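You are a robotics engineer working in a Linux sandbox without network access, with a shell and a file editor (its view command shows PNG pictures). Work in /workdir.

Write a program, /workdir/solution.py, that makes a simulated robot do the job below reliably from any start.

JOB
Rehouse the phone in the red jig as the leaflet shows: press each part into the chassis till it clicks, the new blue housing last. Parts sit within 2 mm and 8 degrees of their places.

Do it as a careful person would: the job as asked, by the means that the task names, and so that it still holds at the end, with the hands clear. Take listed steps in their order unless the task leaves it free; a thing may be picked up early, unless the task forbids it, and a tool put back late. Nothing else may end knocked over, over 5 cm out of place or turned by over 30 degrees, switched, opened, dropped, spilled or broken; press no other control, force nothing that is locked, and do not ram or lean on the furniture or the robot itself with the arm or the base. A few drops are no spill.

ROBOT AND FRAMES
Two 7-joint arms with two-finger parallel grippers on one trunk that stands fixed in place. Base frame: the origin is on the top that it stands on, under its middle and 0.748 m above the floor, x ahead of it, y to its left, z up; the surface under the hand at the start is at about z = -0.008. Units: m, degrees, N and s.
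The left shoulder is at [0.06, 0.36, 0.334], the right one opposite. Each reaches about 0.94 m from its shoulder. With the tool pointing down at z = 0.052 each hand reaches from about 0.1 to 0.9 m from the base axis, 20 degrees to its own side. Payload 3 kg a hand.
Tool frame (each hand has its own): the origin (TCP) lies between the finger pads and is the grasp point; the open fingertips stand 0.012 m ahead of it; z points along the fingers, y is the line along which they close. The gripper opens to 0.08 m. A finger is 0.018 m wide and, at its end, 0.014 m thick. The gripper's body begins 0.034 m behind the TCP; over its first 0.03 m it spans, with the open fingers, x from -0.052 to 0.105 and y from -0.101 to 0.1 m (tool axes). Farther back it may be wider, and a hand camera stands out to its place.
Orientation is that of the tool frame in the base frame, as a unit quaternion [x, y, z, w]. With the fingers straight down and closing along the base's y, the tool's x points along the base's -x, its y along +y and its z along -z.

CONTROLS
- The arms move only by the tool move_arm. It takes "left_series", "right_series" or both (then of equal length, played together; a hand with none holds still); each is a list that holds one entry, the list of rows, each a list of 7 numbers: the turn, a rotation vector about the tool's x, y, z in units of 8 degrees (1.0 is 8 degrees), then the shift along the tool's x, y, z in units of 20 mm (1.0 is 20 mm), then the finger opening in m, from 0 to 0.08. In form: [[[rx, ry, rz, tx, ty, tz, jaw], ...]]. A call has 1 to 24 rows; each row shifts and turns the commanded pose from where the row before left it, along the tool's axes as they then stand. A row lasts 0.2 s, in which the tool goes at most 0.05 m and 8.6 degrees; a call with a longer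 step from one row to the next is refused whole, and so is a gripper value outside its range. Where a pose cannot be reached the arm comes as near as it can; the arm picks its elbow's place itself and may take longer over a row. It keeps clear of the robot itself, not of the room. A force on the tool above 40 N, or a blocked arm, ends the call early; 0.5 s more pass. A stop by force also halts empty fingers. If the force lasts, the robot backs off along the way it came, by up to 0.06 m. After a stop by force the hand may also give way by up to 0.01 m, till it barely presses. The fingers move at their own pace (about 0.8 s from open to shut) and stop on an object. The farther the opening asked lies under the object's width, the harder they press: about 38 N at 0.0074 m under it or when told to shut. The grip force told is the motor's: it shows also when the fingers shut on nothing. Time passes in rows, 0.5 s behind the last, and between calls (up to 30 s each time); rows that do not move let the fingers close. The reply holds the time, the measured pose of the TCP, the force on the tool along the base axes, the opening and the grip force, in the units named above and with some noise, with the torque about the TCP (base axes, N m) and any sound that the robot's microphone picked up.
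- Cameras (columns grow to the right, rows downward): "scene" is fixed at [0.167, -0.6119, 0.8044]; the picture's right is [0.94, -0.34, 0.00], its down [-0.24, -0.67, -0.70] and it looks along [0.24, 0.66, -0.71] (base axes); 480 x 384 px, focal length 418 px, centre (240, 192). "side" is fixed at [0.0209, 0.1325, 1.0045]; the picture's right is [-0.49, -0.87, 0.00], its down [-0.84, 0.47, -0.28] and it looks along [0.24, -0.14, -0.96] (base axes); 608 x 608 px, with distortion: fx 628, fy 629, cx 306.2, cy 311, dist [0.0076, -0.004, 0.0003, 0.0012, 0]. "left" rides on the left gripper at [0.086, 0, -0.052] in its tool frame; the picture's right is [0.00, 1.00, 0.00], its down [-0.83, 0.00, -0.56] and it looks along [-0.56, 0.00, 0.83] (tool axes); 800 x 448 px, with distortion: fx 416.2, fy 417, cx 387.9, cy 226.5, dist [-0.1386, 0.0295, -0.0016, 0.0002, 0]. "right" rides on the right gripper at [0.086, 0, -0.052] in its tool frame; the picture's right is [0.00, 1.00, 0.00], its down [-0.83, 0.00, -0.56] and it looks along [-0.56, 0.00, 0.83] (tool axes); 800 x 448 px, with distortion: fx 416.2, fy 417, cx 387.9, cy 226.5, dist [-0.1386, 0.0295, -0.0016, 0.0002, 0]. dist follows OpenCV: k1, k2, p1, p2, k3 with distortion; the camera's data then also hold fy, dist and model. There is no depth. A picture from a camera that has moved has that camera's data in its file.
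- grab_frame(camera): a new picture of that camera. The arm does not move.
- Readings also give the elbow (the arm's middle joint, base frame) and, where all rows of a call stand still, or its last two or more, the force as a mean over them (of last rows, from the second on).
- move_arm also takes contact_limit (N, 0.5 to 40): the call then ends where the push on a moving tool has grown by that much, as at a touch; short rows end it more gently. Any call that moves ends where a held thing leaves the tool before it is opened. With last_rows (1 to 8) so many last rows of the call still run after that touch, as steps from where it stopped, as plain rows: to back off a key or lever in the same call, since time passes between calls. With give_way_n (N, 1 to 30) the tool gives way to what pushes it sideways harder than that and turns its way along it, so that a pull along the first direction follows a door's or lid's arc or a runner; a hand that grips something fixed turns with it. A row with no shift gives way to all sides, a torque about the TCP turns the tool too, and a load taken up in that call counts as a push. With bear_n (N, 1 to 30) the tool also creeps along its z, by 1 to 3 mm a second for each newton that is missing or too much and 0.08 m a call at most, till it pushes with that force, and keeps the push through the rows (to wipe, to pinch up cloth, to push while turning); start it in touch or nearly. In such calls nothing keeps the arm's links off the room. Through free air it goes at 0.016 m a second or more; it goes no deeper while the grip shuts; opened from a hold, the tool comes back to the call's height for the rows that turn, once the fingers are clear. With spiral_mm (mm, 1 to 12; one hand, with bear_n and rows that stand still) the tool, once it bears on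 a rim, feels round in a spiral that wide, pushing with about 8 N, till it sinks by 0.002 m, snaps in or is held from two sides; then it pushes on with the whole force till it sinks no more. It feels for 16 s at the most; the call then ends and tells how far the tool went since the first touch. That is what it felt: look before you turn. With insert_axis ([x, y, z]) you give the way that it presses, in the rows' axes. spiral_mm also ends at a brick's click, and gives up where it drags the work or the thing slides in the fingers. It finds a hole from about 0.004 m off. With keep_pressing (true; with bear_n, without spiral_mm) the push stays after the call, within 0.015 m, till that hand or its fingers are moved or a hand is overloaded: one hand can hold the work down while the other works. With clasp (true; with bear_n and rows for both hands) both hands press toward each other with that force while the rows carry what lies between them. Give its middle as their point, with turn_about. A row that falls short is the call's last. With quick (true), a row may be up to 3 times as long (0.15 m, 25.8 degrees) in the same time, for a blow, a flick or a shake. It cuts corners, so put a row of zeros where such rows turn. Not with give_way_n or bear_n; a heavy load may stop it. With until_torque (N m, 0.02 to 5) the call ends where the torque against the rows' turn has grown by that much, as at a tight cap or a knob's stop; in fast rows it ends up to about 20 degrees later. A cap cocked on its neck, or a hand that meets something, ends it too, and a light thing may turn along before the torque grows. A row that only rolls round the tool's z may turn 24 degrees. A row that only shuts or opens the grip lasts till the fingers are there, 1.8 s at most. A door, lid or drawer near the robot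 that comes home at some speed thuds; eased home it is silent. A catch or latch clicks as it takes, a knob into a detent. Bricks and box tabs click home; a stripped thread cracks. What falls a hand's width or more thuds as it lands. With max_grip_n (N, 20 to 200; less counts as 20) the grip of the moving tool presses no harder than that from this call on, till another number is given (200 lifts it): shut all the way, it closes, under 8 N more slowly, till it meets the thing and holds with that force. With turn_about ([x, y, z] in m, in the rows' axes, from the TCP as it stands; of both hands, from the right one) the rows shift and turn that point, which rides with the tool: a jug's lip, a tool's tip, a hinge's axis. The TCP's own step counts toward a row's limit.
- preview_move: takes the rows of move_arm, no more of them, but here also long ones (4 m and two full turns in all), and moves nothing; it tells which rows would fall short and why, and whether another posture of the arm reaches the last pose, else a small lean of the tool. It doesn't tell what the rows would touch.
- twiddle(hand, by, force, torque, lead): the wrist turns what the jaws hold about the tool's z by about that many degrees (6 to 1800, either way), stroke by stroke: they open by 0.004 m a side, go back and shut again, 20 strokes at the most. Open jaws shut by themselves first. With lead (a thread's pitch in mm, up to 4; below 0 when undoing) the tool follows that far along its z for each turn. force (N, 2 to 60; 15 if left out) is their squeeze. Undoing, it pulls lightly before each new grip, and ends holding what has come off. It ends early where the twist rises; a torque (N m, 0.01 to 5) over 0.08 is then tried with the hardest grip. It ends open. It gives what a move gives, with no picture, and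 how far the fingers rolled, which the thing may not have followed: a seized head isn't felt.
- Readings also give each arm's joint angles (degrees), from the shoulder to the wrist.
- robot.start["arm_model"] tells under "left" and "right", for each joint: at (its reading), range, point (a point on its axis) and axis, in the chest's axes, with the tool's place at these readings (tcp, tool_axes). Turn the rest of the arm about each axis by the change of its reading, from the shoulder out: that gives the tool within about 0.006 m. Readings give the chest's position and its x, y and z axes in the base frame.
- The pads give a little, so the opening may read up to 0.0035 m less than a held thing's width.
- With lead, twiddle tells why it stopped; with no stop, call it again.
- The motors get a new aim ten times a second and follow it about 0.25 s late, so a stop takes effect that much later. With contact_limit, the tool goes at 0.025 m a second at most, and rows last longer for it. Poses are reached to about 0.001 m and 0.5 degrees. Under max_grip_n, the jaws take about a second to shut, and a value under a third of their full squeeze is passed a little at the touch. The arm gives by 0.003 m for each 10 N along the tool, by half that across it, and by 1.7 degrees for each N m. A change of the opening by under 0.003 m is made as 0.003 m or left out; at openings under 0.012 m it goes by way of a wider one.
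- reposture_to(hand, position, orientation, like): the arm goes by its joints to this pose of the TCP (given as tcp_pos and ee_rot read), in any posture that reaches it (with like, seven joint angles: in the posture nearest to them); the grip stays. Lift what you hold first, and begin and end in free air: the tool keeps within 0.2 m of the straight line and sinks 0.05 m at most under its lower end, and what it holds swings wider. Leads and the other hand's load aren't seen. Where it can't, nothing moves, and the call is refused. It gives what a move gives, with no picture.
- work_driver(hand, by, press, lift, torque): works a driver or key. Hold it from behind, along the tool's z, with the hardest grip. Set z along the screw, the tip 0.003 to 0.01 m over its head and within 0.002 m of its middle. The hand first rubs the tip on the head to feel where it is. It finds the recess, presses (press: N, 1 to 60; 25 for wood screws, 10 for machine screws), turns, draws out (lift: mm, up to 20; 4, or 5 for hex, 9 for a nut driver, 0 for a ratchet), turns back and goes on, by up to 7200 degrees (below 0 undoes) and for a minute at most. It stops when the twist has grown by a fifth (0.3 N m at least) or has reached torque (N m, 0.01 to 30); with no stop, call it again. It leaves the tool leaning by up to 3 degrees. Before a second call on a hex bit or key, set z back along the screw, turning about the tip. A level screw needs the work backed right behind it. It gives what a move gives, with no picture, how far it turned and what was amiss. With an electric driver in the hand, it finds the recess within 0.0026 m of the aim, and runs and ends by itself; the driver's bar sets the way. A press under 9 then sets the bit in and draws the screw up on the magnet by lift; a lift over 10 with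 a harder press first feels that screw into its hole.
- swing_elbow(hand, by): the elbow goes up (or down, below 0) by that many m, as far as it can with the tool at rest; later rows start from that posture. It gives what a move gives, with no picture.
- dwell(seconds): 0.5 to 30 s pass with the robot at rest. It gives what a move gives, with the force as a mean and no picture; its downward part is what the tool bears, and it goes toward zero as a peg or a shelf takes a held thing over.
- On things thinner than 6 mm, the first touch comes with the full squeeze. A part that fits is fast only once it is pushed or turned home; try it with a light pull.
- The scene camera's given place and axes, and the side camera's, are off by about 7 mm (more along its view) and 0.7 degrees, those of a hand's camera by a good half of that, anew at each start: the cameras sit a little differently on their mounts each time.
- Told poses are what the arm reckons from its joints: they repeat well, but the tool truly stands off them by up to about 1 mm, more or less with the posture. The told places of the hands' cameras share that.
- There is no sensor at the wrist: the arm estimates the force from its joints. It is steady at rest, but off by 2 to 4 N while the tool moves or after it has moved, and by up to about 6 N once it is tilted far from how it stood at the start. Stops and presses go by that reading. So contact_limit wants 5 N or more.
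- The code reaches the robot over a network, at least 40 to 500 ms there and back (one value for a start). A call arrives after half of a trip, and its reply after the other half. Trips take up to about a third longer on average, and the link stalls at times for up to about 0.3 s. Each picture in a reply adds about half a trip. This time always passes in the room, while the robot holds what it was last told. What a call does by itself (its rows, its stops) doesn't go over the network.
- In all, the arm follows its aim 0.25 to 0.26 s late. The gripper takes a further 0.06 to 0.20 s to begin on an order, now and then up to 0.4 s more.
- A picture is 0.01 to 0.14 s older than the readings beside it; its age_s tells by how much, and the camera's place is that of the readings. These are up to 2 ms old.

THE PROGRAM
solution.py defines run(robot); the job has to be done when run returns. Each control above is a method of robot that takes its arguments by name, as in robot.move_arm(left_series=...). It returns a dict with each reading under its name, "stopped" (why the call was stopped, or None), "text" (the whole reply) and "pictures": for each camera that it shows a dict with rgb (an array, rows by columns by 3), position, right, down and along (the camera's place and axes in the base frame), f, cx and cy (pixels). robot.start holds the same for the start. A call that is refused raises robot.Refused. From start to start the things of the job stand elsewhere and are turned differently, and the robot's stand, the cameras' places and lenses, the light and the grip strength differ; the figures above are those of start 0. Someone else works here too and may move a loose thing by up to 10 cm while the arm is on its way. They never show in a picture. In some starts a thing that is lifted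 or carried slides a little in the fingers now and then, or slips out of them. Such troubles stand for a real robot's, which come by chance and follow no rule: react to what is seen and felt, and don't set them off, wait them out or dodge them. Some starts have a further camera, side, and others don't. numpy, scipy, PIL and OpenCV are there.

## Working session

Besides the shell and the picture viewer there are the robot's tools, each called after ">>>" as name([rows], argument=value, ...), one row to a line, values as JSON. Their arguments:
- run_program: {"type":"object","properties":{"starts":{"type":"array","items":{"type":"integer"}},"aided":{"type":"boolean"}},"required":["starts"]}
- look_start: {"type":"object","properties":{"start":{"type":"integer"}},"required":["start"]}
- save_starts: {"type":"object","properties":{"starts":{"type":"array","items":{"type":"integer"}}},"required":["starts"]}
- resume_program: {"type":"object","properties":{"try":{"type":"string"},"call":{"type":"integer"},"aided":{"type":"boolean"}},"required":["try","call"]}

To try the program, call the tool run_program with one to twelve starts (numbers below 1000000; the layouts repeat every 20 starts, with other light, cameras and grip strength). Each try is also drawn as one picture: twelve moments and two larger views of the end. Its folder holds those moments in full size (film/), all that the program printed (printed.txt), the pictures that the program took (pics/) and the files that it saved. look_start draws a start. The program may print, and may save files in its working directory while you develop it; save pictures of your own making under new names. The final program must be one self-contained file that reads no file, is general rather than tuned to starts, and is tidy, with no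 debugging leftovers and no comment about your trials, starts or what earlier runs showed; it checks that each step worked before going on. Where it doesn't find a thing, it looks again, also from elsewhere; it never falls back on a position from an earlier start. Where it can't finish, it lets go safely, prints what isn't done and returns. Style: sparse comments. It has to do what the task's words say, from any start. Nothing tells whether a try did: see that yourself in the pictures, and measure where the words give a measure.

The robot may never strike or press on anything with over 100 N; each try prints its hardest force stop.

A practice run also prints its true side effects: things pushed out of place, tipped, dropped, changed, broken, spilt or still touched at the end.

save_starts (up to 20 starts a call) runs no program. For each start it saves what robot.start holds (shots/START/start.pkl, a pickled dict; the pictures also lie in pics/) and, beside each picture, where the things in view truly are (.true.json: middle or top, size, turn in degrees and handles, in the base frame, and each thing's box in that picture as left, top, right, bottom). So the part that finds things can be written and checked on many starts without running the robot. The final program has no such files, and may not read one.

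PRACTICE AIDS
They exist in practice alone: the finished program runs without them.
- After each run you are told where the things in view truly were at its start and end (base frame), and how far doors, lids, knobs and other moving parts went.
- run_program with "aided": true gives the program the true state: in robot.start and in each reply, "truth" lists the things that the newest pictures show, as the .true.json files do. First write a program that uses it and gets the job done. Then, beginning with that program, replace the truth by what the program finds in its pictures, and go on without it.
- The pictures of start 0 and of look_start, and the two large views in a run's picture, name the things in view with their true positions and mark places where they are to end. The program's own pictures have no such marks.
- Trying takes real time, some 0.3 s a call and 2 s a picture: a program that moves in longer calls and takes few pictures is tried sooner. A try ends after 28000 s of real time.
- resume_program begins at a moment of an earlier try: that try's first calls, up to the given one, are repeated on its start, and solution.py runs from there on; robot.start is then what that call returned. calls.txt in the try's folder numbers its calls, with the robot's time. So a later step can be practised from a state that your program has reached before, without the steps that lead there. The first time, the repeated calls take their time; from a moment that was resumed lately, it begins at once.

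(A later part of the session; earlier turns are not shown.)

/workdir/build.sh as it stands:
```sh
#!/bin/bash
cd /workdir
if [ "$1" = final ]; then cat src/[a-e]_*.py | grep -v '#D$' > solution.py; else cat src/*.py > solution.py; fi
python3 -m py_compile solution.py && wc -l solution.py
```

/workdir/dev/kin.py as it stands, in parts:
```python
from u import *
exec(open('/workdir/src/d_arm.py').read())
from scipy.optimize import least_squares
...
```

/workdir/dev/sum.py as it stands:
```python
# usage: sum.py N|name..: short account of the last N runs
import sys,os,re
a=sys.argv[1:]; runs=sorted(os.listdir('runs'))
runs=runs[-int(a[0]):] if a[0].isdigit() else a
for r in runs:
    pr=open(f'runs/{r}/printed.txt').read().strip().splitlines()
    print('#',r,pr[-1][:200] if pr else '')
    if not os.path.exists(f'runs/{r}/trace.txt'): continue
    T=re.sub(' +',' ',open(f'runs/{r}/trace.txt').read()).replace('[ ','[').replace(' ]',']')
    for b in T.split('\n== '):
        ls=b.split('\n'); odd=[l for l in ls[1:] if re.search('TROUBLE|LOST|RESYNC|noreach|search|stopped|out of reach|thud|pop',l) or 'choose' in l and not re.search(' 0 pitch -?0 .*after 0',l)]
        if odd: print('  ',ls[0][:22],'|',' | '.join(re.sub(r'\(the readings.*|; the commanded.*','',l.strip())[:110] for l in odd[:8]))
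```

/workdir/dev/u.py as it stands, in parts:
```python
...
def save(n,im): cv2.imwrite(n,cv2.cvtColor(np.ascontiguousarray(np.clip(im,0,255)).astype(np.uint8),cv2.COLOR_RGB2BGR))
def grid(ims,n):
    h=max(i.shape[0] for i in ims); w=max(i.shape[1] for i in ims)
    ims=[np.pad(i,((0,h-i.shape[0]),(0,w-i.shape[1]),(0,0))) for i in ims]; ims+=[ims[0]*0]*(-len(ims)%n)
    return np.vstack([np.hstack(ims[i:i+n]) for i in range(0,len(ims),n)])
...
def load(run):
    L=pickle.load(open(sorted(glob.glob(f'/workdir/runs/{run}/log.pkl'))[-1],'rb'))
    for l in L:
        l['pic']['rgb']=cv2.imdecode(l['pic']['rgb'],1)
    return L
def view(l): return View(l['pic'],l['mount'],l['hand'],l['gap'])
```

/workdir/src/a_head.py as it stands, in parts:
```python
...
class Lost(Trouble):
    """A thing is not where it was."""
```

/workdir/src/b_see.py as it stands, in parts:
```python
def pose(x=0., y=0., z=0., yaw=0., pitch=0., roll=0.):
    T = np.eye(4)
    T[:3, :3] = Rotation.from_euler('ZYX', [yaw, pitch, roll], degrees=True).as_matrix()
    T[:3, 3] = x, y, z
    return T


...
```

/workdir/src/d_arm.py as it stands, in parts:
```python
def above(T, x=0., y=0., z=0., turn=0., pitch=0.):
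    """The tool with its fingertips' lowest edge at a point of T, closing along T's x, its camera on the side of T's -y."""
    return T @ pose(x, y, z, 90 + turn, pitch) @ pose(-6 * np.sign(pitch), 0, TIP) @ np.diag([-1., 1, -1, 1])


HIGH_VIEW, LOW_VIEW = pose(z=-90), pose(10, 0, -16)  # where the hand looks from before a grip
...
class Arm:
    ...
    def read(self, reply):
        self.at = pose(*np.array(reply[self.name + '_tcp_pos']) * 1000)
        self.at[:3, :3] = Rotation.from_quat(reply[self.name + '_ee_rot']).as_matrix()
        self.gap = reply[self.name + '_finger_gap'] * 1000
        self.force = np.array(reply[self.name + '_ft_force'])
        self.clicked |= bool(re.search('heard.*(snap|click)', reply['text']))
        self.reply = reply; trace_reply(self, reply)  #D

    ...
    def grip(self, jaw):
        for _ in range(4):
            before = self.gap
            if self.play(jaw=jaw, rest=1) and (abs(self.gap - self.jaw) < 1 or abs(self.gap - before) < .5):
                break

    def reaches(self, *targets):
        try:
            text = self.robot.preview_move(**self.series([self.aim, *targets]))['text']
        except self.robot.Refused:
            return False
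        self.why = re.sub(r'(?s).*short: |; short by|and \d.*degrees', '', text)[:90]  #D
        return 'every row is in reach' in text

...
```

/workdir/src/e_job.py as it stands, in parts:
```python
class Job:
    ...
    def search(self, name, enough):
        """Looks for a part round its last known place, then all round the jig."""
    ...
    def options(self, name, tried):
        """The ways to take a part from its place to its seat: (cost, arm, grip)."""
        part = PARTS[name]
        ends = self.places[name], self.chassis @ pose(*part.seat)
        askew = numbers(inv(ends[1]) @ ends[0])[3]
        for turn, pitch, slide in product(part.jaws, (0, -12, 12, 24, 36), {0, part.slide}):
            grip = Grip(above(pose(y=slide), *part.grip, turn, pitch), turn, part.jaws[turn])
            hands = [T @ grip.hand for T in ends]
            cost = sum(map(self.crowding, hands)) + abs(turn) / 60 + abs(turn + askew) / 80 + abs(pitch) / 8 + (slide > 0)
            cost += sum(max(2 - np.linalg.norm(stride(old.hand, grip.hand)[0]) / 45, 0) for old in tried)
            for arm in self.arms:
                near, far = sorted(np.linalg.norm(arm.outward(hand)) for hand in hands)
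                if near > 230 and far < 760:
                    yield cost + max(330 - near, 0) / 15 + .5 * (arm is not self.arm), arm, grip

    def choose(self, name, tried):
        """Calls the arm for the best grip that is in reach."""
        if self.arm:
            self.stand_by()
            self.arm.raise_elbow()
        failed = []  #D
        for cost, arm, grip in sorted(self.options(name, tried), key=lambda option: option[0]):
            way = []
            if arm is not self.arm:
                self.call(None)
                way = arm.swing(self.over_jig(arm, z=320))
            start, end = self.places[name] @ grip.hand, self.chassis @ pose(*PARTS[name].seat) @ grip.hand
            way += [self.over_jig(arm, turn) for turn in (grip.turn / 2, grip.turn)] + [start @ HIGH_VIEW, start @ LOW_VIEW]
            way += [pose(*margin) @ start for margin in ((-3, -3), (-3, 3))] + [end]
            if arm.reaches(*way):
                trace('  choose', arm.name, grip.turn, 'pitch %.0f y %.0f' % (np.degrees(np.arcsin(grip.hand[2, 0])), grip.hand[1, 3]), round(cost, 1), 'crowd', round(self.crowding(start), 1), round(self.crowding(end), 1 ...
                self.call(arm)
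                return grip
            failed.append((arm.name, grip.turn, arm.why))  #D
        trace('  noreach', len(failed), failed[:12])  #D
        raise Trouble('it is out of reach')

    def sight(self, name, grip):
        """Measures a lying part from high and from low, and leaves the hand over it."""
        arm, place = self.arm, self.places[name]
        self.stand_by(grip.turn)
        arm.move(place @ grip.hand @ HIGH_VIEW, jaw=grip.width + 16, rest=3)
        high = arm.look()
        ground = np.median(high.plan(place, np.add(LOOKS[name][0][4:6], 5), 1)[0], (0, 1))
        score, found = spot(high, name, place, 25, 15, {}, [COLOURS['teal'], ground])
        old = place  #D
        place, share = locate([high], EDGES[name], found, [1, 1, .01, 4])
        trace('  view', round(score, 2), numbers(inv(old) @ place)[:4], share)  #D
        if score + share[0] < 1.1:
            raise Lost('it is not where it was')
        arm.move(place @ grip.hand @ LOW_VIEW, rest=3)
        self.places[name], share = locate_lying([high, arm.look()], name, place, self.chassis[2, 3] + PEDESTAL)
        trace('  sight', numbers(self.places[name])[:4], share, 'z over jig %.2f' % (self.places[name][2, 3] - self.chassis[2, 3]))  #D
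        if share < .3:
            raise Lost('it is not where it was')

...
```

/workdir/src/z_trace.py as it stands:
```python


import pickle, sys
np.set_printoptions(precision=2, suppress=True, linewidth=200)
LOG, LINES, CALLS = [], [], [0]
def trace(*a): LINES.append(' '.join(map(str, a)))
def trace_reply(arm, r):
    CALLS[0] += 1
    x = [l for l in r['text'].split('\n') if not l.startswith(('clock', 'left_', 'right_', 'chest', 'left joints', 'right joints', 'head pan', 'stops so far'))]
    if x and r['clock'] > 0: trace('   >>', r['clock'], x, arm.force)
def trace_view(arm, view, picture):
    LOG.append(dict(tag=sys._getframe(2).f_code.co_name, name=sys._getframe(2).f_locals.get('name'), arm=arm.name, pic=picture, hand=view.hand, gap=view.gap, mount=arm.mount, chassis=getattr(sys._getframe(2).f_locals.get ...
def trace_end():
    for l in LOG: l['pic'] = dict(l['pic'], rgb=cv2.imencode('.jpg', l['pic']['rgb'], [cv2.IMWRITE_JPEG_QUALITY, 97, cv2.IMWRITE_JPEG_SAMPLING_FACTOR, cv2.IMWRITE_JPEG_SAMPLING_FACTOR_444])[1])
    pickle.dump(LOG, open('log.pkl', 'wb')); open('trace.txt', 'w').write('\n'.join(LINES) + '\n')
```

View /workdir/v/a.png

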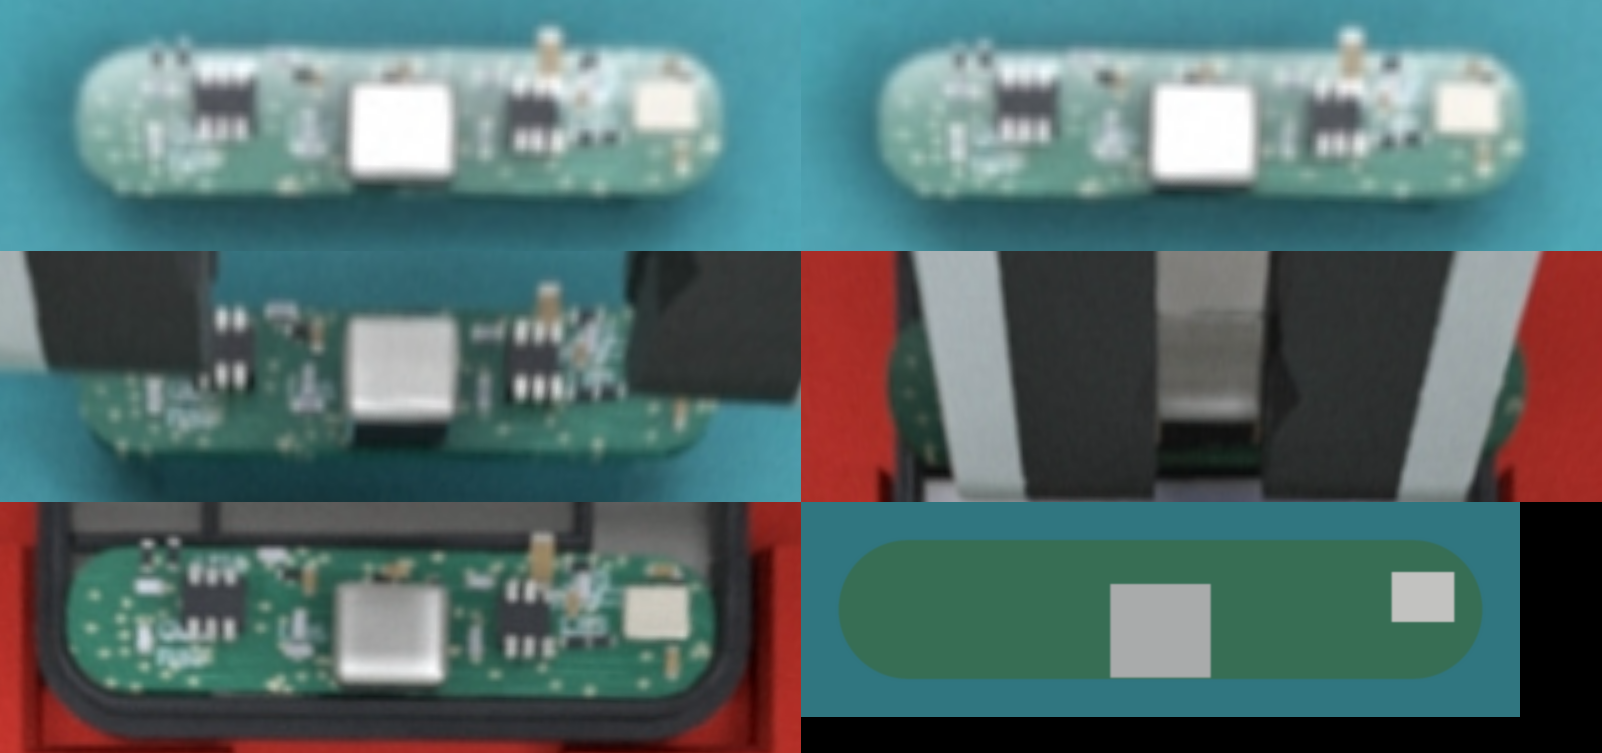

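>>> resume_program(try="027_start27", call=40)

```text
start 27: the program ran to its end; ended at 130 s after 57 calls; force stops 0; side effects: rh frame was pushed out of place; rh frame is still touched; picture: runs/028_start27/film.png
truly, at the start (base frame, m): blue logic board middle [0.335, -0.143, 0.015], turned -120.0 degrees; green socket board middle [0.251, 0.257, 0.015], turned -97.0 degrees; square camera middle [0.363, 0.266, 0.016], turned -99.0 degrees; gold earpiece middle [0.356, 0.216, 0.015], turned -101.0 degrees; white headphone jack middle [0.348, 0.167, 0.015], turned -96.0 degrees; round vibration motor middle [0.309, 0.274, 0.015], turned -98.0 degrees; long loudspeaker middle [0.301, 0.224, 0.015], turned -100.0 degrees; orange link strip middle [0.266, 0.175, 0.015], turned -102.0 degrees; black board shield middle [0.281, -0.117, 0.015], turned -115.0 degrees; small phone battery middle [0.219, -0.086, 0.016], turned -117.0 degrees; new blue housing middle [0.232, -0.197, 0.017], turned -119.0 degrees; blue charging board middle [0.418, 0.356, 0.042], turned -96.0 degrees; phone leaflet middle [0.571, 0.067, 0.132], turned -93.0 degrees; white sleeve middle [0.465, 0.487, 0.03], turned -96.0 degrees; silver torch lens middle [0.36, 0.364, 0.018], turned -96.0 degrees; peg holder middle [0.35, 0.365, 0.008], turned -96.0 degrees
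truly, at the end (base frame, m): blue logic board middle [0.335, -0.143, 0.015], turned -120.0 degrees; green socket board middle [0.251, 0.257, 0.015], turned -97.0 degrees; square camera middle [0.363, 0.266, 0.016], turned -99.0 degrees; gold earpiece middle [0.356, 0.216, 0.015], turned -101.0 degrees; white headphone jack middle [0.348, 0.167, 0.015], turned -96.0 degrees; round vibration motor middle [0.309, 0.274, 0.015], turned -98.0 degrees; long loudspeaker middle [0.301, 0.224, 0.015], turned -100.0 degrees; orange link strip middle [0.266, 0.175, 0.015], turned -102.0 degrees; black board shield middle [0.281, -0.117, 0.015], turned -115.0 degrees; small phone battery middle [0.219, -0.086, 0.016], turned -117.0 degrees; new blue housing middle [0.232, -0.197, 0.017], turned -119.0 degrees; stripped phone chassis middle [0.288, 0.06, 0.03], turned -96.0 degrees; small parts mat middle [0.301, 0.224, 0.006], turned -99.0 degrees; large parts mat middle [0.252, -0.156, 0.01], turned -117.0 degrees; phone leaflet middle [0.571, 0.067, 0.132], turned -93.0 degrees; blue port bung middle [0.318, 0.345, 0.018], turned -96.0 degrees
```

```bash
cd /workdir && grep '^T\|stopped' runs/$(ls runs | tail -1)/trace.txt | cut -c1-200
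```

```text
T -18 5.13/-17.8/3.6 4.83/-17.9/6.7 3.12/-17.7/6.0 3.03/-17.8/10.0
T -12 2.71/-11.9/4.0 2.51/-11.9/6.5 2.41/-11.9/9.4
T -5 1.50/-4.9/2.4 1.50/-4.9/3.5 1.40/-4.9/5.7 1.30/-4.8/8.6 1.20/-4.8/11.3
T 0 2.76/0.1/6.1 2.66/0.1/8.8 2.56/0.3/11.5
T 5 2.80/5.1/5.9 2.80/5.1/8.5 2.80/5.0/10.5
T 12 4.02/12.1/5.0 4.02/12.1/7.6 3.92/12.0/9.7
T 24 5.59/23.9/7.1 5.59/23.9/10.1
T 36 7.38/36.3/10.0
```

View /workdir/runs/028_start27/film.png

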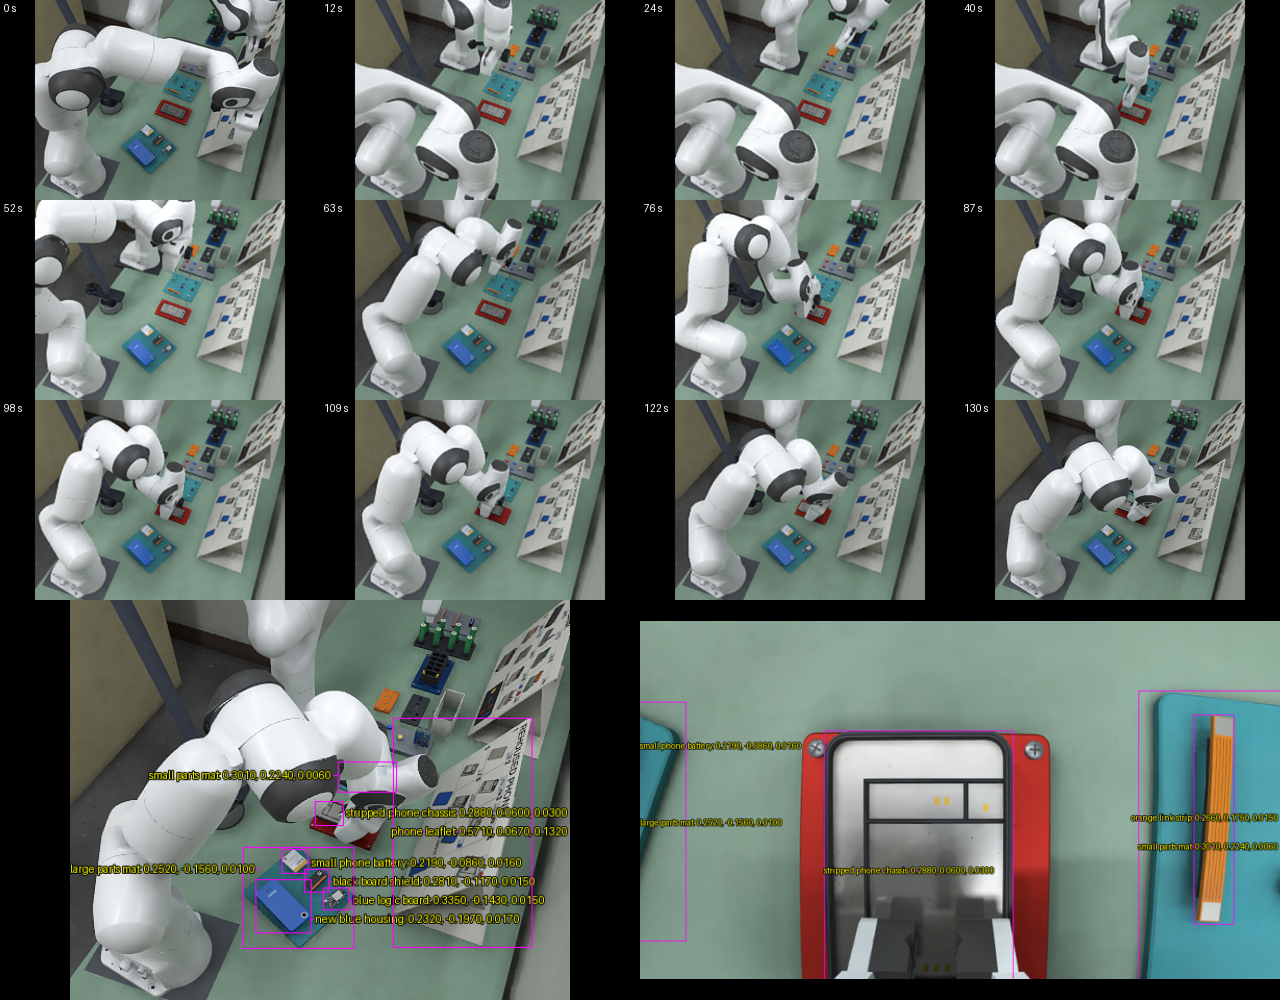

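```bash
cd /workdir && cut -c1-200 runs/028_start27/trace.txt; ls runs/028_start27/film
```

```text
T -18 5.13/-17.8/3.6 4.83/-17.9/6.7 3.12/-17.7/6.0 3.03/-17.8/10.0
T -12 2.71/-11.9/4.0 2.51/-11.9/6.5 2.41/-11.9/9.4
T -5 1.50/-4.9/2.4 1.50/-4.9/3.5 1.40/-4.9/5.7 1.30/-4.8/8.6 1.20/-4.8/11.3
T 0 2.76/0.1/6.1 2.66/0.1/8.8 2.56/0.3/11.5
T 5 2.80/5.1/5.9 2.80/5.1/8.5 2.80/5.0/10.5
T 12 4.02/12.1/5.0 4.02/12.1/7.6 3.92/12.0/9.7
T 24 5.59/23.9/7.1 5.59/23.9/10.1
T 36 7.38/36.3/10.0
00_0s.png
01_12s.png
02_24s.png
03_40s.png
04_52s.png
05_63s.png
06_76s.png
07_87s.png
08_98s.png
09_109s.png
10_122s.png
11_130s.png
```

```bash
cd /workdir && python3 - <<'E'
p='src/d_arm.py'; s=open(p).read()
s=s.replace("-6 * np.sign(pitch)","-7 * np.sign(pitch)")
s=s.replace("""        self.why = re.sub(r'(?s).*short: |; short by|and \\d.*degrees', '', text)[:90]  #D
""","""        self.why = trace_why(text, len(targets))  #D
""")
open(p,'w').write(s)
open('src/z_trace.py','a').write('''def trace_why(t, n):
    m = re.search(r'short: row ([\\d, ]+) \\(row \\d+: (.*?); short by ([\\d.]+) m and ([\\d.]+)', t)
    if not m: return t[:100]
    why = 'B' if 'body' in m[2] else 'O' if 'other arm' in m[2] else 'j' + ''.join(re.findall(r'\\d', m[2].split('(')[0])) if 'joint' in m[2] else 'S' if 'itself' in m[2] else m[2]
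    return '%s%s:%d%s' % (''.join('eglhtuvwxyz'[min(n - int(r), 10)] for r in m[1].split(',')), why, float(m[3]) * 1000, '' if 'another posture' in t else '!')
''')
p='src/e_job.py'; s=open(p).read()
s=s.replace("(0, -12, 12, 24, 36)","(0, -10, -18, 12, 24, 36)")
s=s.replace(""" + [start @ HIGH_VIEW, start @ LOW_VIEW]
            way += [pose(*margin) @ start for margin in ((-3, -3), (-3, 3))] + [end]
            if arm.reaches(*way):""","""
            if arm.reaches(*way, start @ HIGH_VIEW, start @ LOW_VIEW, start, end):""")
s=s.replace("failed.append((arm.name, grip.turn, arm.why))","failed.append('%s%d/%.0f/%.0f=%s' % (arm.name[0], grip.turn, np.degrees(np.arcsin(grip.hand[2, 0])), grip.hand[1, 3], arm.why))").replace("failed[:12])","*failed[:70])")
s=s.replace("""        if score + share[0] < 1.1:
            raise Lost('it is not where it was')
""","""        if score < .35:
            raise Lost('it is not where it was')
        self.places[name] = place
""").replace("if share < .3:","if share < .3 or score + share < 1:")
open(p,'w').write(s)
E
./build.sh
```

```text
898 solution.py
```

>>> run_program(starts=[64,39,34])

```text
start 64: the program ran to its end; ended at 1034 s after 718 calls; force stops 3, the hardest at 40 N; side effects: none; picture: runs/029_start64/film.png
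truly, at the start (base frame, m): blue logic board middle [0.212, -0.148, 0.011], turned -101.0 degrees; green socket board middle [0.065, 0.215, 0.012], turned -101.0 degrees; square camera middle [0.178, 0.215, 0.013], turned -103.0 degrees; gold earpiece middle [0.167, 0.166, 0.012], turned -105.0 degrees; white headphone jack middle [0.156, 0.117, 0.012], turned -100.0 degrees; round vibration motor middle [0.124, 0.227, 0.011], turned -102.0 degrees; long loudspeaker middle [0.113, 0.178, 0.012], turned -104.0 degrees; orange link strip middle [0.074, 0.132, 0.011], turned -106.0 degrees; black board shield middle [0.153, -0.14, 0.012], turned -96.0 degrees; small phone battery middle [0.084, -0.13, 0.012], turned -98.0 degrees; new blue housing middle [0.132, -0.232, 0.014], turned -100.0 degrees; phone leaflet middle [0.509, -0.019, 0.129], turned -86.0 degrees; peg holder middle [0.249, 0.327, 0.004], turned -92.0 degrees
truly, at the end (base frame, m): blue logic board middle [0.253, 0.017, 0.011], turned -92.0 degrees; green socket board middle [0.17, 0.02, 0.011], turned -92.0 degrees; square camera middle [0.274, 0.033, 0.013], turned -95.0 degrees; gold earpiece middle [0.273, 0.016, 0.011], turned -91.0 degrees; white headphone jack middle [0.273, -0.001, 0.012], turned -92.0 degrees; round vibration motor middle [0.183, 0.04, 0.011], turned -95.0 degrees; long loudspeaker middle [0.182, 0.019, 0.011], turned -92.0 degrees; orange link strip middle [0.206, -0.002, 0.011], turned -92.0 degrees; black board shield middle [0.253, 0.017, 0.012], turned -92.0 degrees; small phone battery middle [0.213, 0.024, 0.013], turned -93.0 degrees; new blue housing middle [0.132, -0.232, 0.014], turned -100.0 degrees; power bank leaflet middle [0.53, 0.622, 0.129],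 turned -92.0 degrees; peg holder middle [0.249, 0.327, 0.004], turned -92.0 degrees; blue port bung middle [0.219, 0.306, 0.014], turned -92.0 degrees; red button middle [0.175, 0.307, 0.014], turned -92.0 degrees
Stopped (housing: it is not where it was). Not in place: housing

start 39: the program ran to its end; ended at 632 s after 439 calls; force stops 2, the hardest at 60 N; side effects: none; picture: runs/029_start39/film.png
truly, at the start (base frame, m): blue logic board middle [0.301, -0.561, 0.007], turned -106.0 degrees; green socket board middle [0.164, -0.221, 0.007], turned -88.0 degrees; square camera middle [0.274, -0.196, 0.008], turned -90.0 degrees; gold earpiece middle [0.274, -0.246, 0.007], turned -92.0 degrees; white headphone jack middle [0.274, -0.296, 0.007], turned -87.0 degrees; round vibration motor middle [0.219, -0.196, 0.007], turned -89.0 degrees; long loudspeaker middle [0.219, -0.246, 0.007], turned -91.0 degrees; orange link strip middle [0.192, -0.3, 0.007], turned -93.0 degrees; black board shield middle [0.243, -0.548, 0.007], turned -101.0 degrees; small phone battery middle [0.176, -0.532, 0.008], turned -103.0 degrees; new blue housing middle [0.214, -0.637, 0.009], turned -105.0 degrees; blue charging board middle [0.366, -0.087, 0.034], turned -86.0 degrees; white sleeve middle [0.387, 0.05, 0.022], turned -86.0 degrees; silver torch lens middle [0.308, -0.09, 0.01], turned -86.0 degrees; power bank leaflet middle [0.543, 0.234, 0.124], turned -86.0 degrees; peg holder middle [0.298, -0.091, 0.0], turned -86.0 degrees
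truly, at the end (base frame, m): blue logic board middle [0.337, -0.399, 0.006], turned -86.0 degrees; green socket board middle [0.254, -0.405, 0.006], turned -85.0 degrees; square camera middle [0.356, -0.38, 0.008], turned -86.0 degrees; gold earpiece middle [0.357, -0.397, 0.007], turned -86.0 degrees; white headphone jack middle [0.358, -0.414, 0.007], turned -87.0 degrees; round vibration motor middle [0.265, -0.384, 0.006], turned -77.0 degrees; long loudspeaker middle [0.266, -0.405, 0.007], turned -86.0 degrees; orange link strip middle [0.293, -0.423, 0.006], turned -86.0 degrees; black board shield middle [0.337, -0.399, 0.008], turned -86.0 degrees; small phone battery middle [0.297, -0.396, 0.007], turned -86.0 degrees; new blue housing middle [0.306, -0.401, 0.009], turned -86.0 degrees; green cell middle [0.338, 0.346, 0.032], turned -117.0 degrees; green cell middle [0.335, 0.395, 0.032], turned 55.0 degrees; power bank leaflet middle [0.543, 0.234, 0.124], turned -86.0 degrees; green cell middle [0.289, 0.342, 0.032], turned -164.0 degrees; green cell middle [0.286, 0.391, 0.032], turned 8.0 degrees
The phone is rehoused.

start 34: the program ran to its end; ended at 516 s after 667 calls; force stops 1, the hardest at 40 N; side effects: none; picture: runs/029_start34/film.png
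truly, at the start (base frame, m): blue logic board middle [0.265, -0.194, 0.007], turned -128.0 degrees; green socket board middle [0.183, 0.176, 0.007], turned -98.0 degrees; square camera middle [0.295, 0.182, 0.008], turned -100.0 degrees; gold earpiece middle [0.287, 0.133, 0.007], turned -102.0 degrees; white headphone jack middle [0.278, 0.083, 0.007], turned -97.0 degrees; round vibration motor middle [0.241, 0.191, 0.007], turned -99.0 degrees; long loudspeaker middle [0.233, 0.142, 0.007], turned -101.0 degrees; orange link strip middle [0.196, 0.094, 0.007], turned -103.0 degrees; black board shield middle [0.216, -0.159, 0.007], turned -123.0 degrees; small phone battery middle [0.159, -0.12, 0.008], turned -125.0 degrees; new blue housing middle [0.155, -0.232, 0.009], turned -127.0 degrees; phone leaflet middle [0.505, -0.035, 0.124], turned -108.0 degrees; blue charging board middle [0.384, 0.275, 0.034], turned -96.0 degrees; silver torch lens middle [0.326, 0.283, 0.01], turned -96.0 degrees; peg holder middle [0.317, 0.284, 0.0], turned -96.0 degrees; blue port bung middle [0.284, 0.265, 0.01], turned -96.0 degrees
truly, at the end (base frame, m): blue logic board middle [0.299, -0.026, 0.006], turned -96.0 degrees; green socket board middle [0.216, -0.017, 0.006], turned -96.0 degrees; square camera middle [0.321, -0.011, 0.008], turned -94.0 degrees; gold earpiece middle [0.319, -0.028, 0.007], turned -96.0 degrees; white headphone jack middle [0.317, -0.045, 0.007], turned -96.0 degrees; round vibration motor middle [0.231, 0.002, 0.006], turned -95.0 degrees; long loudspeaker middle [0.229, -0.019, 0.007], turned -96.0 degrees; orange link strip middle [0.251, -0.042, 0.006], turned -96.0 degrees; black board shield middle [0.299, -0.026, 0.008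], turned -97.0 degrees; small phone battery middle [0.26, -0.016, 0.007], turned -97.0 degrees; new blue housing middle [0.155, -0.232, 0.009], turned -127.0 degrees; white sleeve middle [0.43, 0.407, 0.022], turned -96.0 degrees; blue charging board middle [0.384, 0.275, 0.034], turned -96.0 degrees; black top panel middle [0.341, 0.417, -0.004], turned -96.0 degrees; power bank base middle [0.359, 0.587, 0.019], turned -96.0 degrees; power bank leaflet middle [0.617, 0.559, 0.124], turned -96.0 degrees
Stopped (housing: it is out of reach). Not in place: housing
```

```bash
cd /workdir; python3 dev/sum.py 3; grep -h noreach runs/029*/trace.txt | cut -c1-1500 | head -4
```

```text
# 029_start34 Stopped (housing: it is out of reach). Not in place: housing
   motor 247.9 | RESYNC (array([-0.11, 0.01, 0.32]), array([1.3 , 0.86, -0.4])) [2.1 1. 0.6] | RESYNC (array([0.08, 0.18, -0.15]), array([0.27, -1.23, 1.18])) [1.3 -1.7 -1.2]
   loudspeaker 285.6 | >> 319.9 ['heard: snap', 'stopped in row 2 (right hand): the force on the tool passed its limit at 40 N 
   battery 359.7 | RESYNC (array([0.34, 0.11, -0.23]), array([-0.5, 0.6, -1.5])) [-0.6 -0.5 0.1] | RESYNC (array([-0.34, 0.02, -0.05]), array([1.48, -0.26, 2.2])) [0. 0.4 0.2]
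   housing 451.4 | noreach 36 l0/-10/5=hlgeB:38 l0/-18/3=hlgeB:37 l0/12/41=hlgeB:32 l0/0/0=hlgeB:40 l0/24/43=hlgeB:7 l0/24/-2=hlg | TROUBLE it is out of reach 453.2 | noreach 36 l0/-10/5=hlgeB:38 l0/-18/3=hlgeB:37 l0/12/41=hlgeB:32 l0/0/0=hlgeB:40 l0/24/43=hlgeB:7 l0/24/-2=hlg | TROUBLE it is out of reach 460.7 | noreach 36 l0/-10/5=hlgeB:38 l0/-18/3=hlgeB:37 l0/12/41=hlgeB:32 l0/0/0=hlgeB:40 l0/24/43=hlgeB:7 l0/24/-2=hlg | TROUBLE it is out of reach 468.0 | noreach 36 l0/-10/5=hlgeB:38 l0/-18/3=hlgeB:37 l0/12/41=hlgeB:32 l0/0/0=hlgeB:40 l0/24/43=hlgeB:7 l0/24/-2=hlg | TROUBLE it is out of reach 475.6
# 029_start39 The phone is rehoused.
   socket board 36.9 | choose right 0 pitch 36 y -0 8.8 crowd 0.0 0.0 after 5 ['l-90/-10/-2=vuthlgethe arm is stretched:42!']
   logic board 99.1 | choose right 0 pitch 12 y -4 2.7 crowd 0.0 0.0 after 0 [] | RESYNC (array([-0.06, -0.05, -0.02]), array([0.71, 1.08, 1.17])) [-0.8 -1.4 2.5] | >> 146.0 ['heard: snap', 'stopped in row 2 (right hand): the force on the tool passed its limit at 60 N 
   earpiece 148.8 | choose right 0 pitch 24 y -2 5.8 crowd 0.0 2.0 after 0 []
   jack 195.6 | choose right 0 pitch 24 y -2 5.7 crowd 0.0 1.0 after 0 []
   camera 239.5 | >> 243.7 ['right hand out of reach, approached as far as the arm can: row 1'] [1. -0.7 -0.4] | choose right 0 pitch 0 y 0 4.1 crowd 0.0 0.1 after 2 ['l-30/-18/3=vuthlgethe arm is stretched:43']
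   motor 301.6 | >> 306.0 ['right hand out of reach, approached as far as the arm can: row 1'] [-2.4 -0.4 0.6] | choose right 0 pitch 36 y 1 4.8 crowd 0.0 0.0 after 17 ['l-15/-10/5=vuthlgethe arm is stretched:42!'] | >> 326.0 ['right hand out of reach, approached as far as the arm can: row 1'] [-0.7 -1.2 0.]
   loudspeaker 370.1 | choose right 0 pitch 36 y 1 6.2 crowd 0.0 0.0 after 3 ['l90/12/-0=vuthlgethe arm is stretched:42'] | >> 414.9 ['stopped in row 3 (right hand): the force on the tool passed its limit at 40 N 
   link strip 428.3 | choose right 0 pitch 36 y 23 9.4 crowd 0.0 0.6 after 0 []
   battery 471.9 | choose right 0 pitch 24 y -2 6.9 crowd 0.0 0.0 after 0 []
   shield 515.3 | choose right 0 pitch 12 y -4 4.0 crowd 0.0 0.0 after 0 []
   housing 563.3 | >> 567.3 ['right hand out of reach, approached as far as the arm can: row 1'] [-0.5 0.3 0.6] | choose right 0 pitch 24 y -2 3.3 crowd 0.0 0.0 after 0 [] | RESYNC (array([0.22, -0.04, 0.11]), array([1.33, 0.22, 1.18])) [-1.2 0.7 2.7]
# 029_start64 Stopped (housing: it is not where it was). Not in place: housing
   socket board 37.4 | choose right 90 pitch -18 y -2 16.0 crowd 0.0 10.7 after 22 ['r0/24/-3=hlgeB:33'] | >> 66.2 ['right hand out of reach, approached as far as the arm can: row 1'] [-1.5 -0.4 2.6]
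   logic board 127.1 | >> 160.0 ['stopped in row 1 (left hand): the force on the tool passed its limit at 40 N  | >> 183.8 ['stopped in row 2 (left hand): the force on the tool passed its limit at 40 N 
   earpiece 185.6 | >> 188.8 ['left hand out of reach, approached as far as the arm can: row 1'] [1.8 -0.3 -0.6] | RESYNC (array([0.12, 0.34, 0.02]), array([1.59, -0.17, -0.2])) [-1.9 -1.7 3.1] | >> 249.9 ['stopped in row 3 (right hand): the force on the tool passed its limit at 40 N 
   motor 346.7 | >> 349.9 ['right hand out of reach, approached as far as the arm can: row 1'] [-2.5 -1. 2.9] | choose right 0 pitch 36 y 1 4.6 crowd 0.0 0.0 after 56 ['r0/0/0=hlgeB:28']
   loudspeaker 412.8 | choose right 90 pitch 0 y 0 2.5 crowd 0.0 0.0 after 1 ['r0/12/-4=lB:20']
   link strip 464.7 | choose right 0 pitch 12 y -4 1.9 crowd 0.2 0.0 after 3 ['r0/0/0=hlgB:24']
   battery 505.4 | RESYNC (array([-0.34, 0.11, 0.34]), array([0.7, -1.9, 2.1])) [-1.3 -0.3 2.2] | >> 564.0 ['heard: pop'] [1.3 0. -2.]
   shield 565.7 | >> 569.0 ['left hand out of reach, approached as far as the arm can: row 1'] [0.3 -1.1 -1.3]
   housing 613.2 | >> 616.5 ['left hand out of reach, approached as far as the arm can: row 1'] [0.7 -1. -2.3] | choose left 0 pitch 36 y 46 5.6 crowd 0.0 0.0 after 7 ['l0/0/45=hlgeB:19'] | TROUBLE it is not where it was 624.3 | RESYNC (array([-0.03, 0.04, 0.19]), array([0.89, 0.35, 1.39])) [1.1 0.1 -1.1] | search (251, -81, 120) 0.51 [131.13 -230.81 9.42 -100.62] | search (251, -81, 200) 0.62 [131.41 -229.32 9.42 -100.62] | >> 649.1 ['left hand out of reach, approached as far as the arm can: row 1'] [0.2 -1.6 0.] | choose left 0 pitch 36 y 46 5.6 crowd 0.0 0.0 after 7 ['l0/0/45=hlgeB:16']
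  noreach 36 l0/-10/5=hlgeB:38 l0/-18/3=hlgeB:37 l0/12/41=hlgeB:32 l0/0/0=hlgeB:40 l0/24/43=hlgeB:7 l0/24/-2=hlgeB:42 l0/36/1=hlgeB:30 l0/36/46=lgB:38 l180/12/4=thlgeB:0 l-180/12/4=hlgeB:38 l180/-10/40=thlgeB:0 l180/24/2=thlgeB:0 l-180/-10/40=hlgeB:34 l180/-18/42=thlgeB:0 l0/0/45=hlgeB:40 l180/0/0=thlgeB:0 l-180/24/2=hlgeB:34 l180/24/47=thlgeB:0 l0/12/-4=hlgeB:41 l-180/-18/42=hlgeB:26 l180/36/-1=thlgeB:0 l-180/0/0=hlgeB:40 l-180/24/47=hlgeB:46 l0/-10/50=hlgeB:44 l-180/36/-1=hlgeB:18 l180/36/44=thlgeB:0 l0/-18/48=hlgeB:47 l-180/36/44=hlgeB:42 l180/0/45=thlgeB:0 l180/-10/-5=thlgeB:0 l-180/0/45=hlgeB:40 l-180/-10/-5=hlgeB:42 l180/-18/-3=thlgeB:0 l180/12/49=thlgeB:0 l-180/-18/-3=hlgeB:41 l-180/12/49=hlgeB:44
  noreach 36 l0/-10/5=hlgeB:38 l0/-18/3=hlgeB:37 l0/12/41=hlgeB:32 l0/0/0=hlgeB:40 l0/24/43=hlgeB:7 l0/24/-2=hlgeB:42 l0/36/1=hlgeB:30 l0/36/46=lgB:38 l180/12/4=thlgeB:0 l-180/12/4=hlgeB:38 l180/-10/40=thlgeB:0 l180/24/2=thlgeB:0 l-180/-10/40=hlgeB:34 l180/-18/42=thlgeB:0 l0/0/45=hlgeB:40 l180/0/0=thlgeB:0 l-180/24/2=hlgeB:34 l180/24/47=thlgeB:0 l0/12/-4=hlgeB:41 l-180/-18/42=hlgeB:26 l180/36/-1=thlgeB:0 l-180/0/0=hlgeB:40 l-180/24/47=hlgeB:46 l0/-10/50=hlgeB:44 l-180/36/-1=hlgeB:18 l180/36/44=thlgeB:0! l0/-18/48=hlgeB:47 l-180/36/44=hlgeB:42! l180/0/45=thlgeB:0 l180/-10/-5=thlgeB:0 l-180/0/45=hlgeB:40 l-180/-10/-5=hlgeB:42 l180/-18/-3=thlgeB:0 l180/12/49=thlgeB:0 l-180/-18/-3=hlgeB:41 l-180/12/49=hlgeB:44
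  noreach 36 l0/-10/5=hlgeB:38 l0/-18/3=hlgeB:37 l0/12/41=hlgeB:32 l0/0/0=hlgeB:40 l0/24/43=hlgeB:7 l0/24/-2=hlgeB:42 l0/36/1=hlgeB:30 l0/36/46=lgB:38 l180/12/4=thlgeB:0 l-180/12/4=hlgeB:38 l180/-10/40=thlgeB:0 l180/24/2=thlgeB:0 l-180/-10/40=hlgeB:34 l180/-18/42=thlgeB:0 l0/0/45=hlgeB:40 l180/0/0=thlgeB:0 l-180/24/2=hlgeB:34 l180/24/47=thlgeB:0 l0/12/-4=hlgeB:41 l-180/-18/42=hlgeB:26 l180/36/-1=thlgeB:0 l-180/0/0=hlgeB:40 l-180/24/47=hlgeB:46 l0/-10/50=hlgeB:44 l-180/36/-1=hlgeB:18 l180/36/44=thlgeB:0! l0/-18/48=hlgeB:47 l-180/36/44=hlgeB:42! l180/0/45=thlgeB:0 l180/-10/-5=thlgeB:0 l-180/0/45=hlgeB:40 l-180/-10/-5=hlgeB:42 l180/-18/-3=thlgeB:0 l180/12/49=thlgeB:0 l-180/-18/-3=hlgeB:41 l-180/12/49=hlgeB:44
  noreach 36 l0/-10/5=hlgeB:38 l0/-18/3=hlgeB:37 l0/12/41=hlgeB:32 l0/0/0=hlgeB:40 l0/24/43=hlgeB:7 l0/24/-2=hlgeB:42 l0/36/1=hlgeB:30 l0/36/46=lgB:38 l180/12/4=thlgeB:0 l-180/12/4=hlgeB:38 l180/-10/40=thlgeB:0 l180/24/2=thlgeB:0 l-180/-10/40=hlgeB:34 l180/-18/42=thlgeB:0 l0/0/45=hlgeB:40 l180/0/0=thlgeB:0 l-180/24/2=hlgeB:34 l180/24/47=thlgeB:0 l0/12/-4=hlgeB:41 l-180/-18/42=hlgeB:26 l180/36/-1=thlgeB:0 l-180/0/0=hlgeB:40 l-180/24/47=hlgeB:46 l0/-10/50=hlgeB:44 l-180/36/-1=hlgeB:18 l180/36/44=thlgeB:0! l0/-18/48=hlgeB:47 l-180/36/44=hlgeB:42! l180/0/45=thlgeB:0 l180/-10/-5=thlgeB:0 l-180/0/45=hlgeB:40 l-180/-10/-5=hlgeB:42 l180/-18/-3=thlgeB:0 l180/12/49=thlgeB:0 l-180/-18/-3=hlgeB:41 l-180/12/49=hlgeB:44
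```

```bash
cd /workdir && cat > dev/t.sh <<'E'
#!/bin/bash
# usage: t.sh run part [n]
awk -v p="== $2" 'index($0,p)==1{f=1;print;next} /^== /{f=0} f' /workdir/runs/$1/trace.txt | tr -s ' ' | sed 's/(the readings.*//; s/; the commanded.*//' | cut -c1-${4:-170} | head -${3:-40}
E
chmod +x dev/t.sh; dev/t.sh 029_start64 battery; dev/t.sh 029_start64 housing 12;  dev/t.sh 029_start39 logic; dev/t.sh 029_start39 motor; dev/t.sh 029_start64 logic
cd dev; python3 - <<'E'
from u import *
L=load('029_start64'); ims=[]
for l in L:
    if l['name']=='housing' and l['tag'] in('sight',) and len(ims)<4 or l['name'] in('battery','shield') and l['tag']=='inspect':
        ims.append(view(l).image[::-1,::-1]); print(l['tag'],l['t'])
save('../v/a.png',grid(ims,2))
E
```

```text
== battery 505.4
 late (array([-0.34, 0.11, 0.23]), array([ 0.7, -2.1, 2.1])) [-1.3 -0.3 2.1]
 RESYNC (array([-0.34, 0.11, 0.34]), array([ 0.7, -1.9, 2.1])) [-1.3 -0.3 2.2]
 choose left 0 pitch 0 y 0 2.0 crowd 1.5 0.0 after 0 []
 view 0.89 [0.11 0.02 0. 0.06] [0.99]
 sight [ 84.6 -129.31 9.41 -97.72] 0.9578947368421052 z over jig 3.79
 settle 2 [-0.59 -0.06 0.29 -0.07 0.11 0.12]
 grip gap 39.0 [ 1.4 -0.7 -0.7] [ 0.72 0.12 -0.29]
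 held [-0.38 0.08 0.12] [-0.09] [0.95]
 settle 1 [ 0.24 -0.3 0.45 -0.07 -0.11 0.11]
 down [-0.2 0.04 1.45 -0.18 0.11 -0.11] [ 0.9 0.3 -0.4]
 chassis [-0.08 0.28 0.04 0.28] [0.81]
 inspect [-0.05 -0.26 0. -0.34] [0.99]
 >> 562.9 ['heard: snap'] [1. 2.4 7.8]
 press 1.1/7.8 True
 >> 564.0 ['heard: pop'] [ 1.3 0. -2. ]
== housing 613.2
 >> 616.5 ['left hand out of reach, approached as far as the arm can: row 1'] [ 0.7 -1. -2.3]
 elbow [23.8, -4.6, 42.7, 160.3, 8.2, 23.2, 56.9] [23.8, -4.6, 42.6, 160.3, 8.1, 23.2, 56.9]
 choose left 0 pitch 36 y 46 5.6 crowd 0.0 0.0 after 7 ['l0/0/45=hlgeB:19']
 view 0.34 [ 1.31 16.43 -0. 1.21] [0.24]
TROUBLE it is not where it was 624.3
 late (array([-0.03, 0.04, 0.19]), array([0.99, 0.35, 1.42])) [ 1.2 0.2 -1.1]
 RESYNC (array([-0.03, 0.04, 0.19]), array([0.89, 0.35, 1.39])) [ 1.1 0.1 -1.1]
 search (251, -81, 120) 0.51 [ 131.13 -230.81 9.42 -100.62]
 search (251, -81, 200) 0.62 [ 131.41 -229.32 9.42 -100.62]
 >> 649.1 ['left hand out of reach, approached as far as the arm can: row 1'] [ 0.2 -1.6 0. ]
 elbow [21.5, -5.3, 45.2, 160.2, 8.9, 24.0, 56.7] [21.5, -5.2, 45.2, 160.1, 8.8, 24.0, 56.7]
== logic board 99.1
 choose right 0 pitch 12 y -4 2.7 crowd 0.0 0.0 after 0 []
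 view 0.76 [ 0.35 -0.35 0. 2.13] [0.91]
 late (array([-0.06, -0.05, -0.02]), array([0.71, 1.08, 1.17])) [-0.8 -1.4 2.5]
 RESYNC (array([-0.06, -0.05, -0.02]), array([0.71, 1.08, 1.17])) [-0.8 -1.4 2.5]
 sight [ 301.16 -561.52 4.97 -106.03] 0.8522605484410337 z over jig 3.83
 settle 2 [ 0.51 0.1 0.65 0.07 0.07 -0.07]
 grip gap 20.1 [-0.4 1.2 5.8] [-0.83 -0.07 -1.03]
 held [0.24 0.24 0.21] [-0.03] [0.76]
 settle 3 [-0.24 0.07 -0.05 -0.07 -0.08 -0.31]
 down [-0.04 -0.64 2.12 -0. -0.32 -0.08] [ 0.7 0.2 -0.1]
 chassis [ 0.01 -0.26 0.02 -0.02] [0.92]
 inspect [ 0. 0.12 0. -0.04] [0.94]
 >> 146.0 ['heard: snap', 'stopped in row 2 (right hand): the force on the tool passed its limit at 60 N 
 press 1.3/16.2 1.2/17.6 0.6/3.7 True
== motor 301.6
 >> 306.0 ['right hand out of reach, approached as far as the arm can: row 1'] [-2.4 -0.4 0.6]
 elbow [-82.2, -57.8, 86.5, 160.9, 55.6, 78.1, -57.3] [-54.0, -16.1, 48.9, 165.5, 15.7, 51.9, -25.7]
 choose right 0 pitch 36 y 1 4.8 crowd 0.0 0.0 after 17 ['l-15/-10/5=vuthlgethe arm is stretched:42!']
 >> 326.0 ['right hand out of reach, approached as far as the arm can: row 1'] [-0.7 -1.2 0. ]
 elbow [-45.2, -44.4, 31.1, 150.5, 13.8, 94.2, -32.9] [-31.9, -40.0, 19.8, 150.8, 8.2, 92.5, -25.1]
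 view 0.9 [ 0.18 -0.27 -0. 0.01] [1.]
 sight [ 218.96 -196.2 4.92 -89.99] 1.0 z over jig 3.74
 settle 1 [ 0.44 0.72 -0.21 0.21 -0.11 -0.07]
 grip gap 8.6 [1. 0.3 0.5] [-0.46 -0.7 0.21]
 held [ 0.64 -0.4 -0.15] [-0.] [0.84]
 settle 4 [ 0.19 -0.31 -0.21 -0.53 0.14 -0.3 ]
 down [-0.18 0.3 3.13 -0.21 -0.3 0.01] [-1.3 -0.3 5.7]
 chassis [ 0.19 0.11 0.01 -0.24] [0.99]
 inspect [-0.05 0.33 -0. 0. ] [1.]
 >> 367.3 ['heard: snap'] [-0.1 -0.7 16. ]
 press 1.2/16.0 True
== logic board 127.1
 choose left 0 pitch 0 y 0 0.6 crowd 0.0 0.0 after 0 []
 view 0.82 [ 0.59 -0.07 -0. 2.02] [0.95]
 sight [ 212.43 -147.3 9.29 -100.79] 0.9555064959753127 z over jig 3.70
 settle 4 [-0.19 0.21 0.41 0.12 0.1 0.12]
 >> 160.0 ['stopped in row 1 (left hand): the force on the tool passed its limit at 40 N 
 grip gap 20.1 [ 0.5 -0.8 -1.3] [ 0.52 -0.19 -0.31]
 held [0.05 0.04 0.05] [-0.21] [0.88]
 settle 0 [-0. -0.18 -0.3 0.19 -0.04 -0.23]
 down [ 0.34 -0.17 2.62 0.19 -0.23 -0.04] [ 1.4 -1.1 -0.7]
 chassis [ 0.07 -0.18 0.03 -0.17] [0.85]
 inspect [ 0.06 -0.05 0. 0.13] [0.98]
 >> 182.5 ['heard: snap'] [-1.6 4.1 14.3]
 press 1.5/5.7 1.2/10.5 0.2/14.3 True
 >> 183.8 ['stopped in row 2 (left hand): the force on the tool passed its limit at 40 N 
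inspect 556.9
inspect 601.8
sight 624.3
sight 657.1
```

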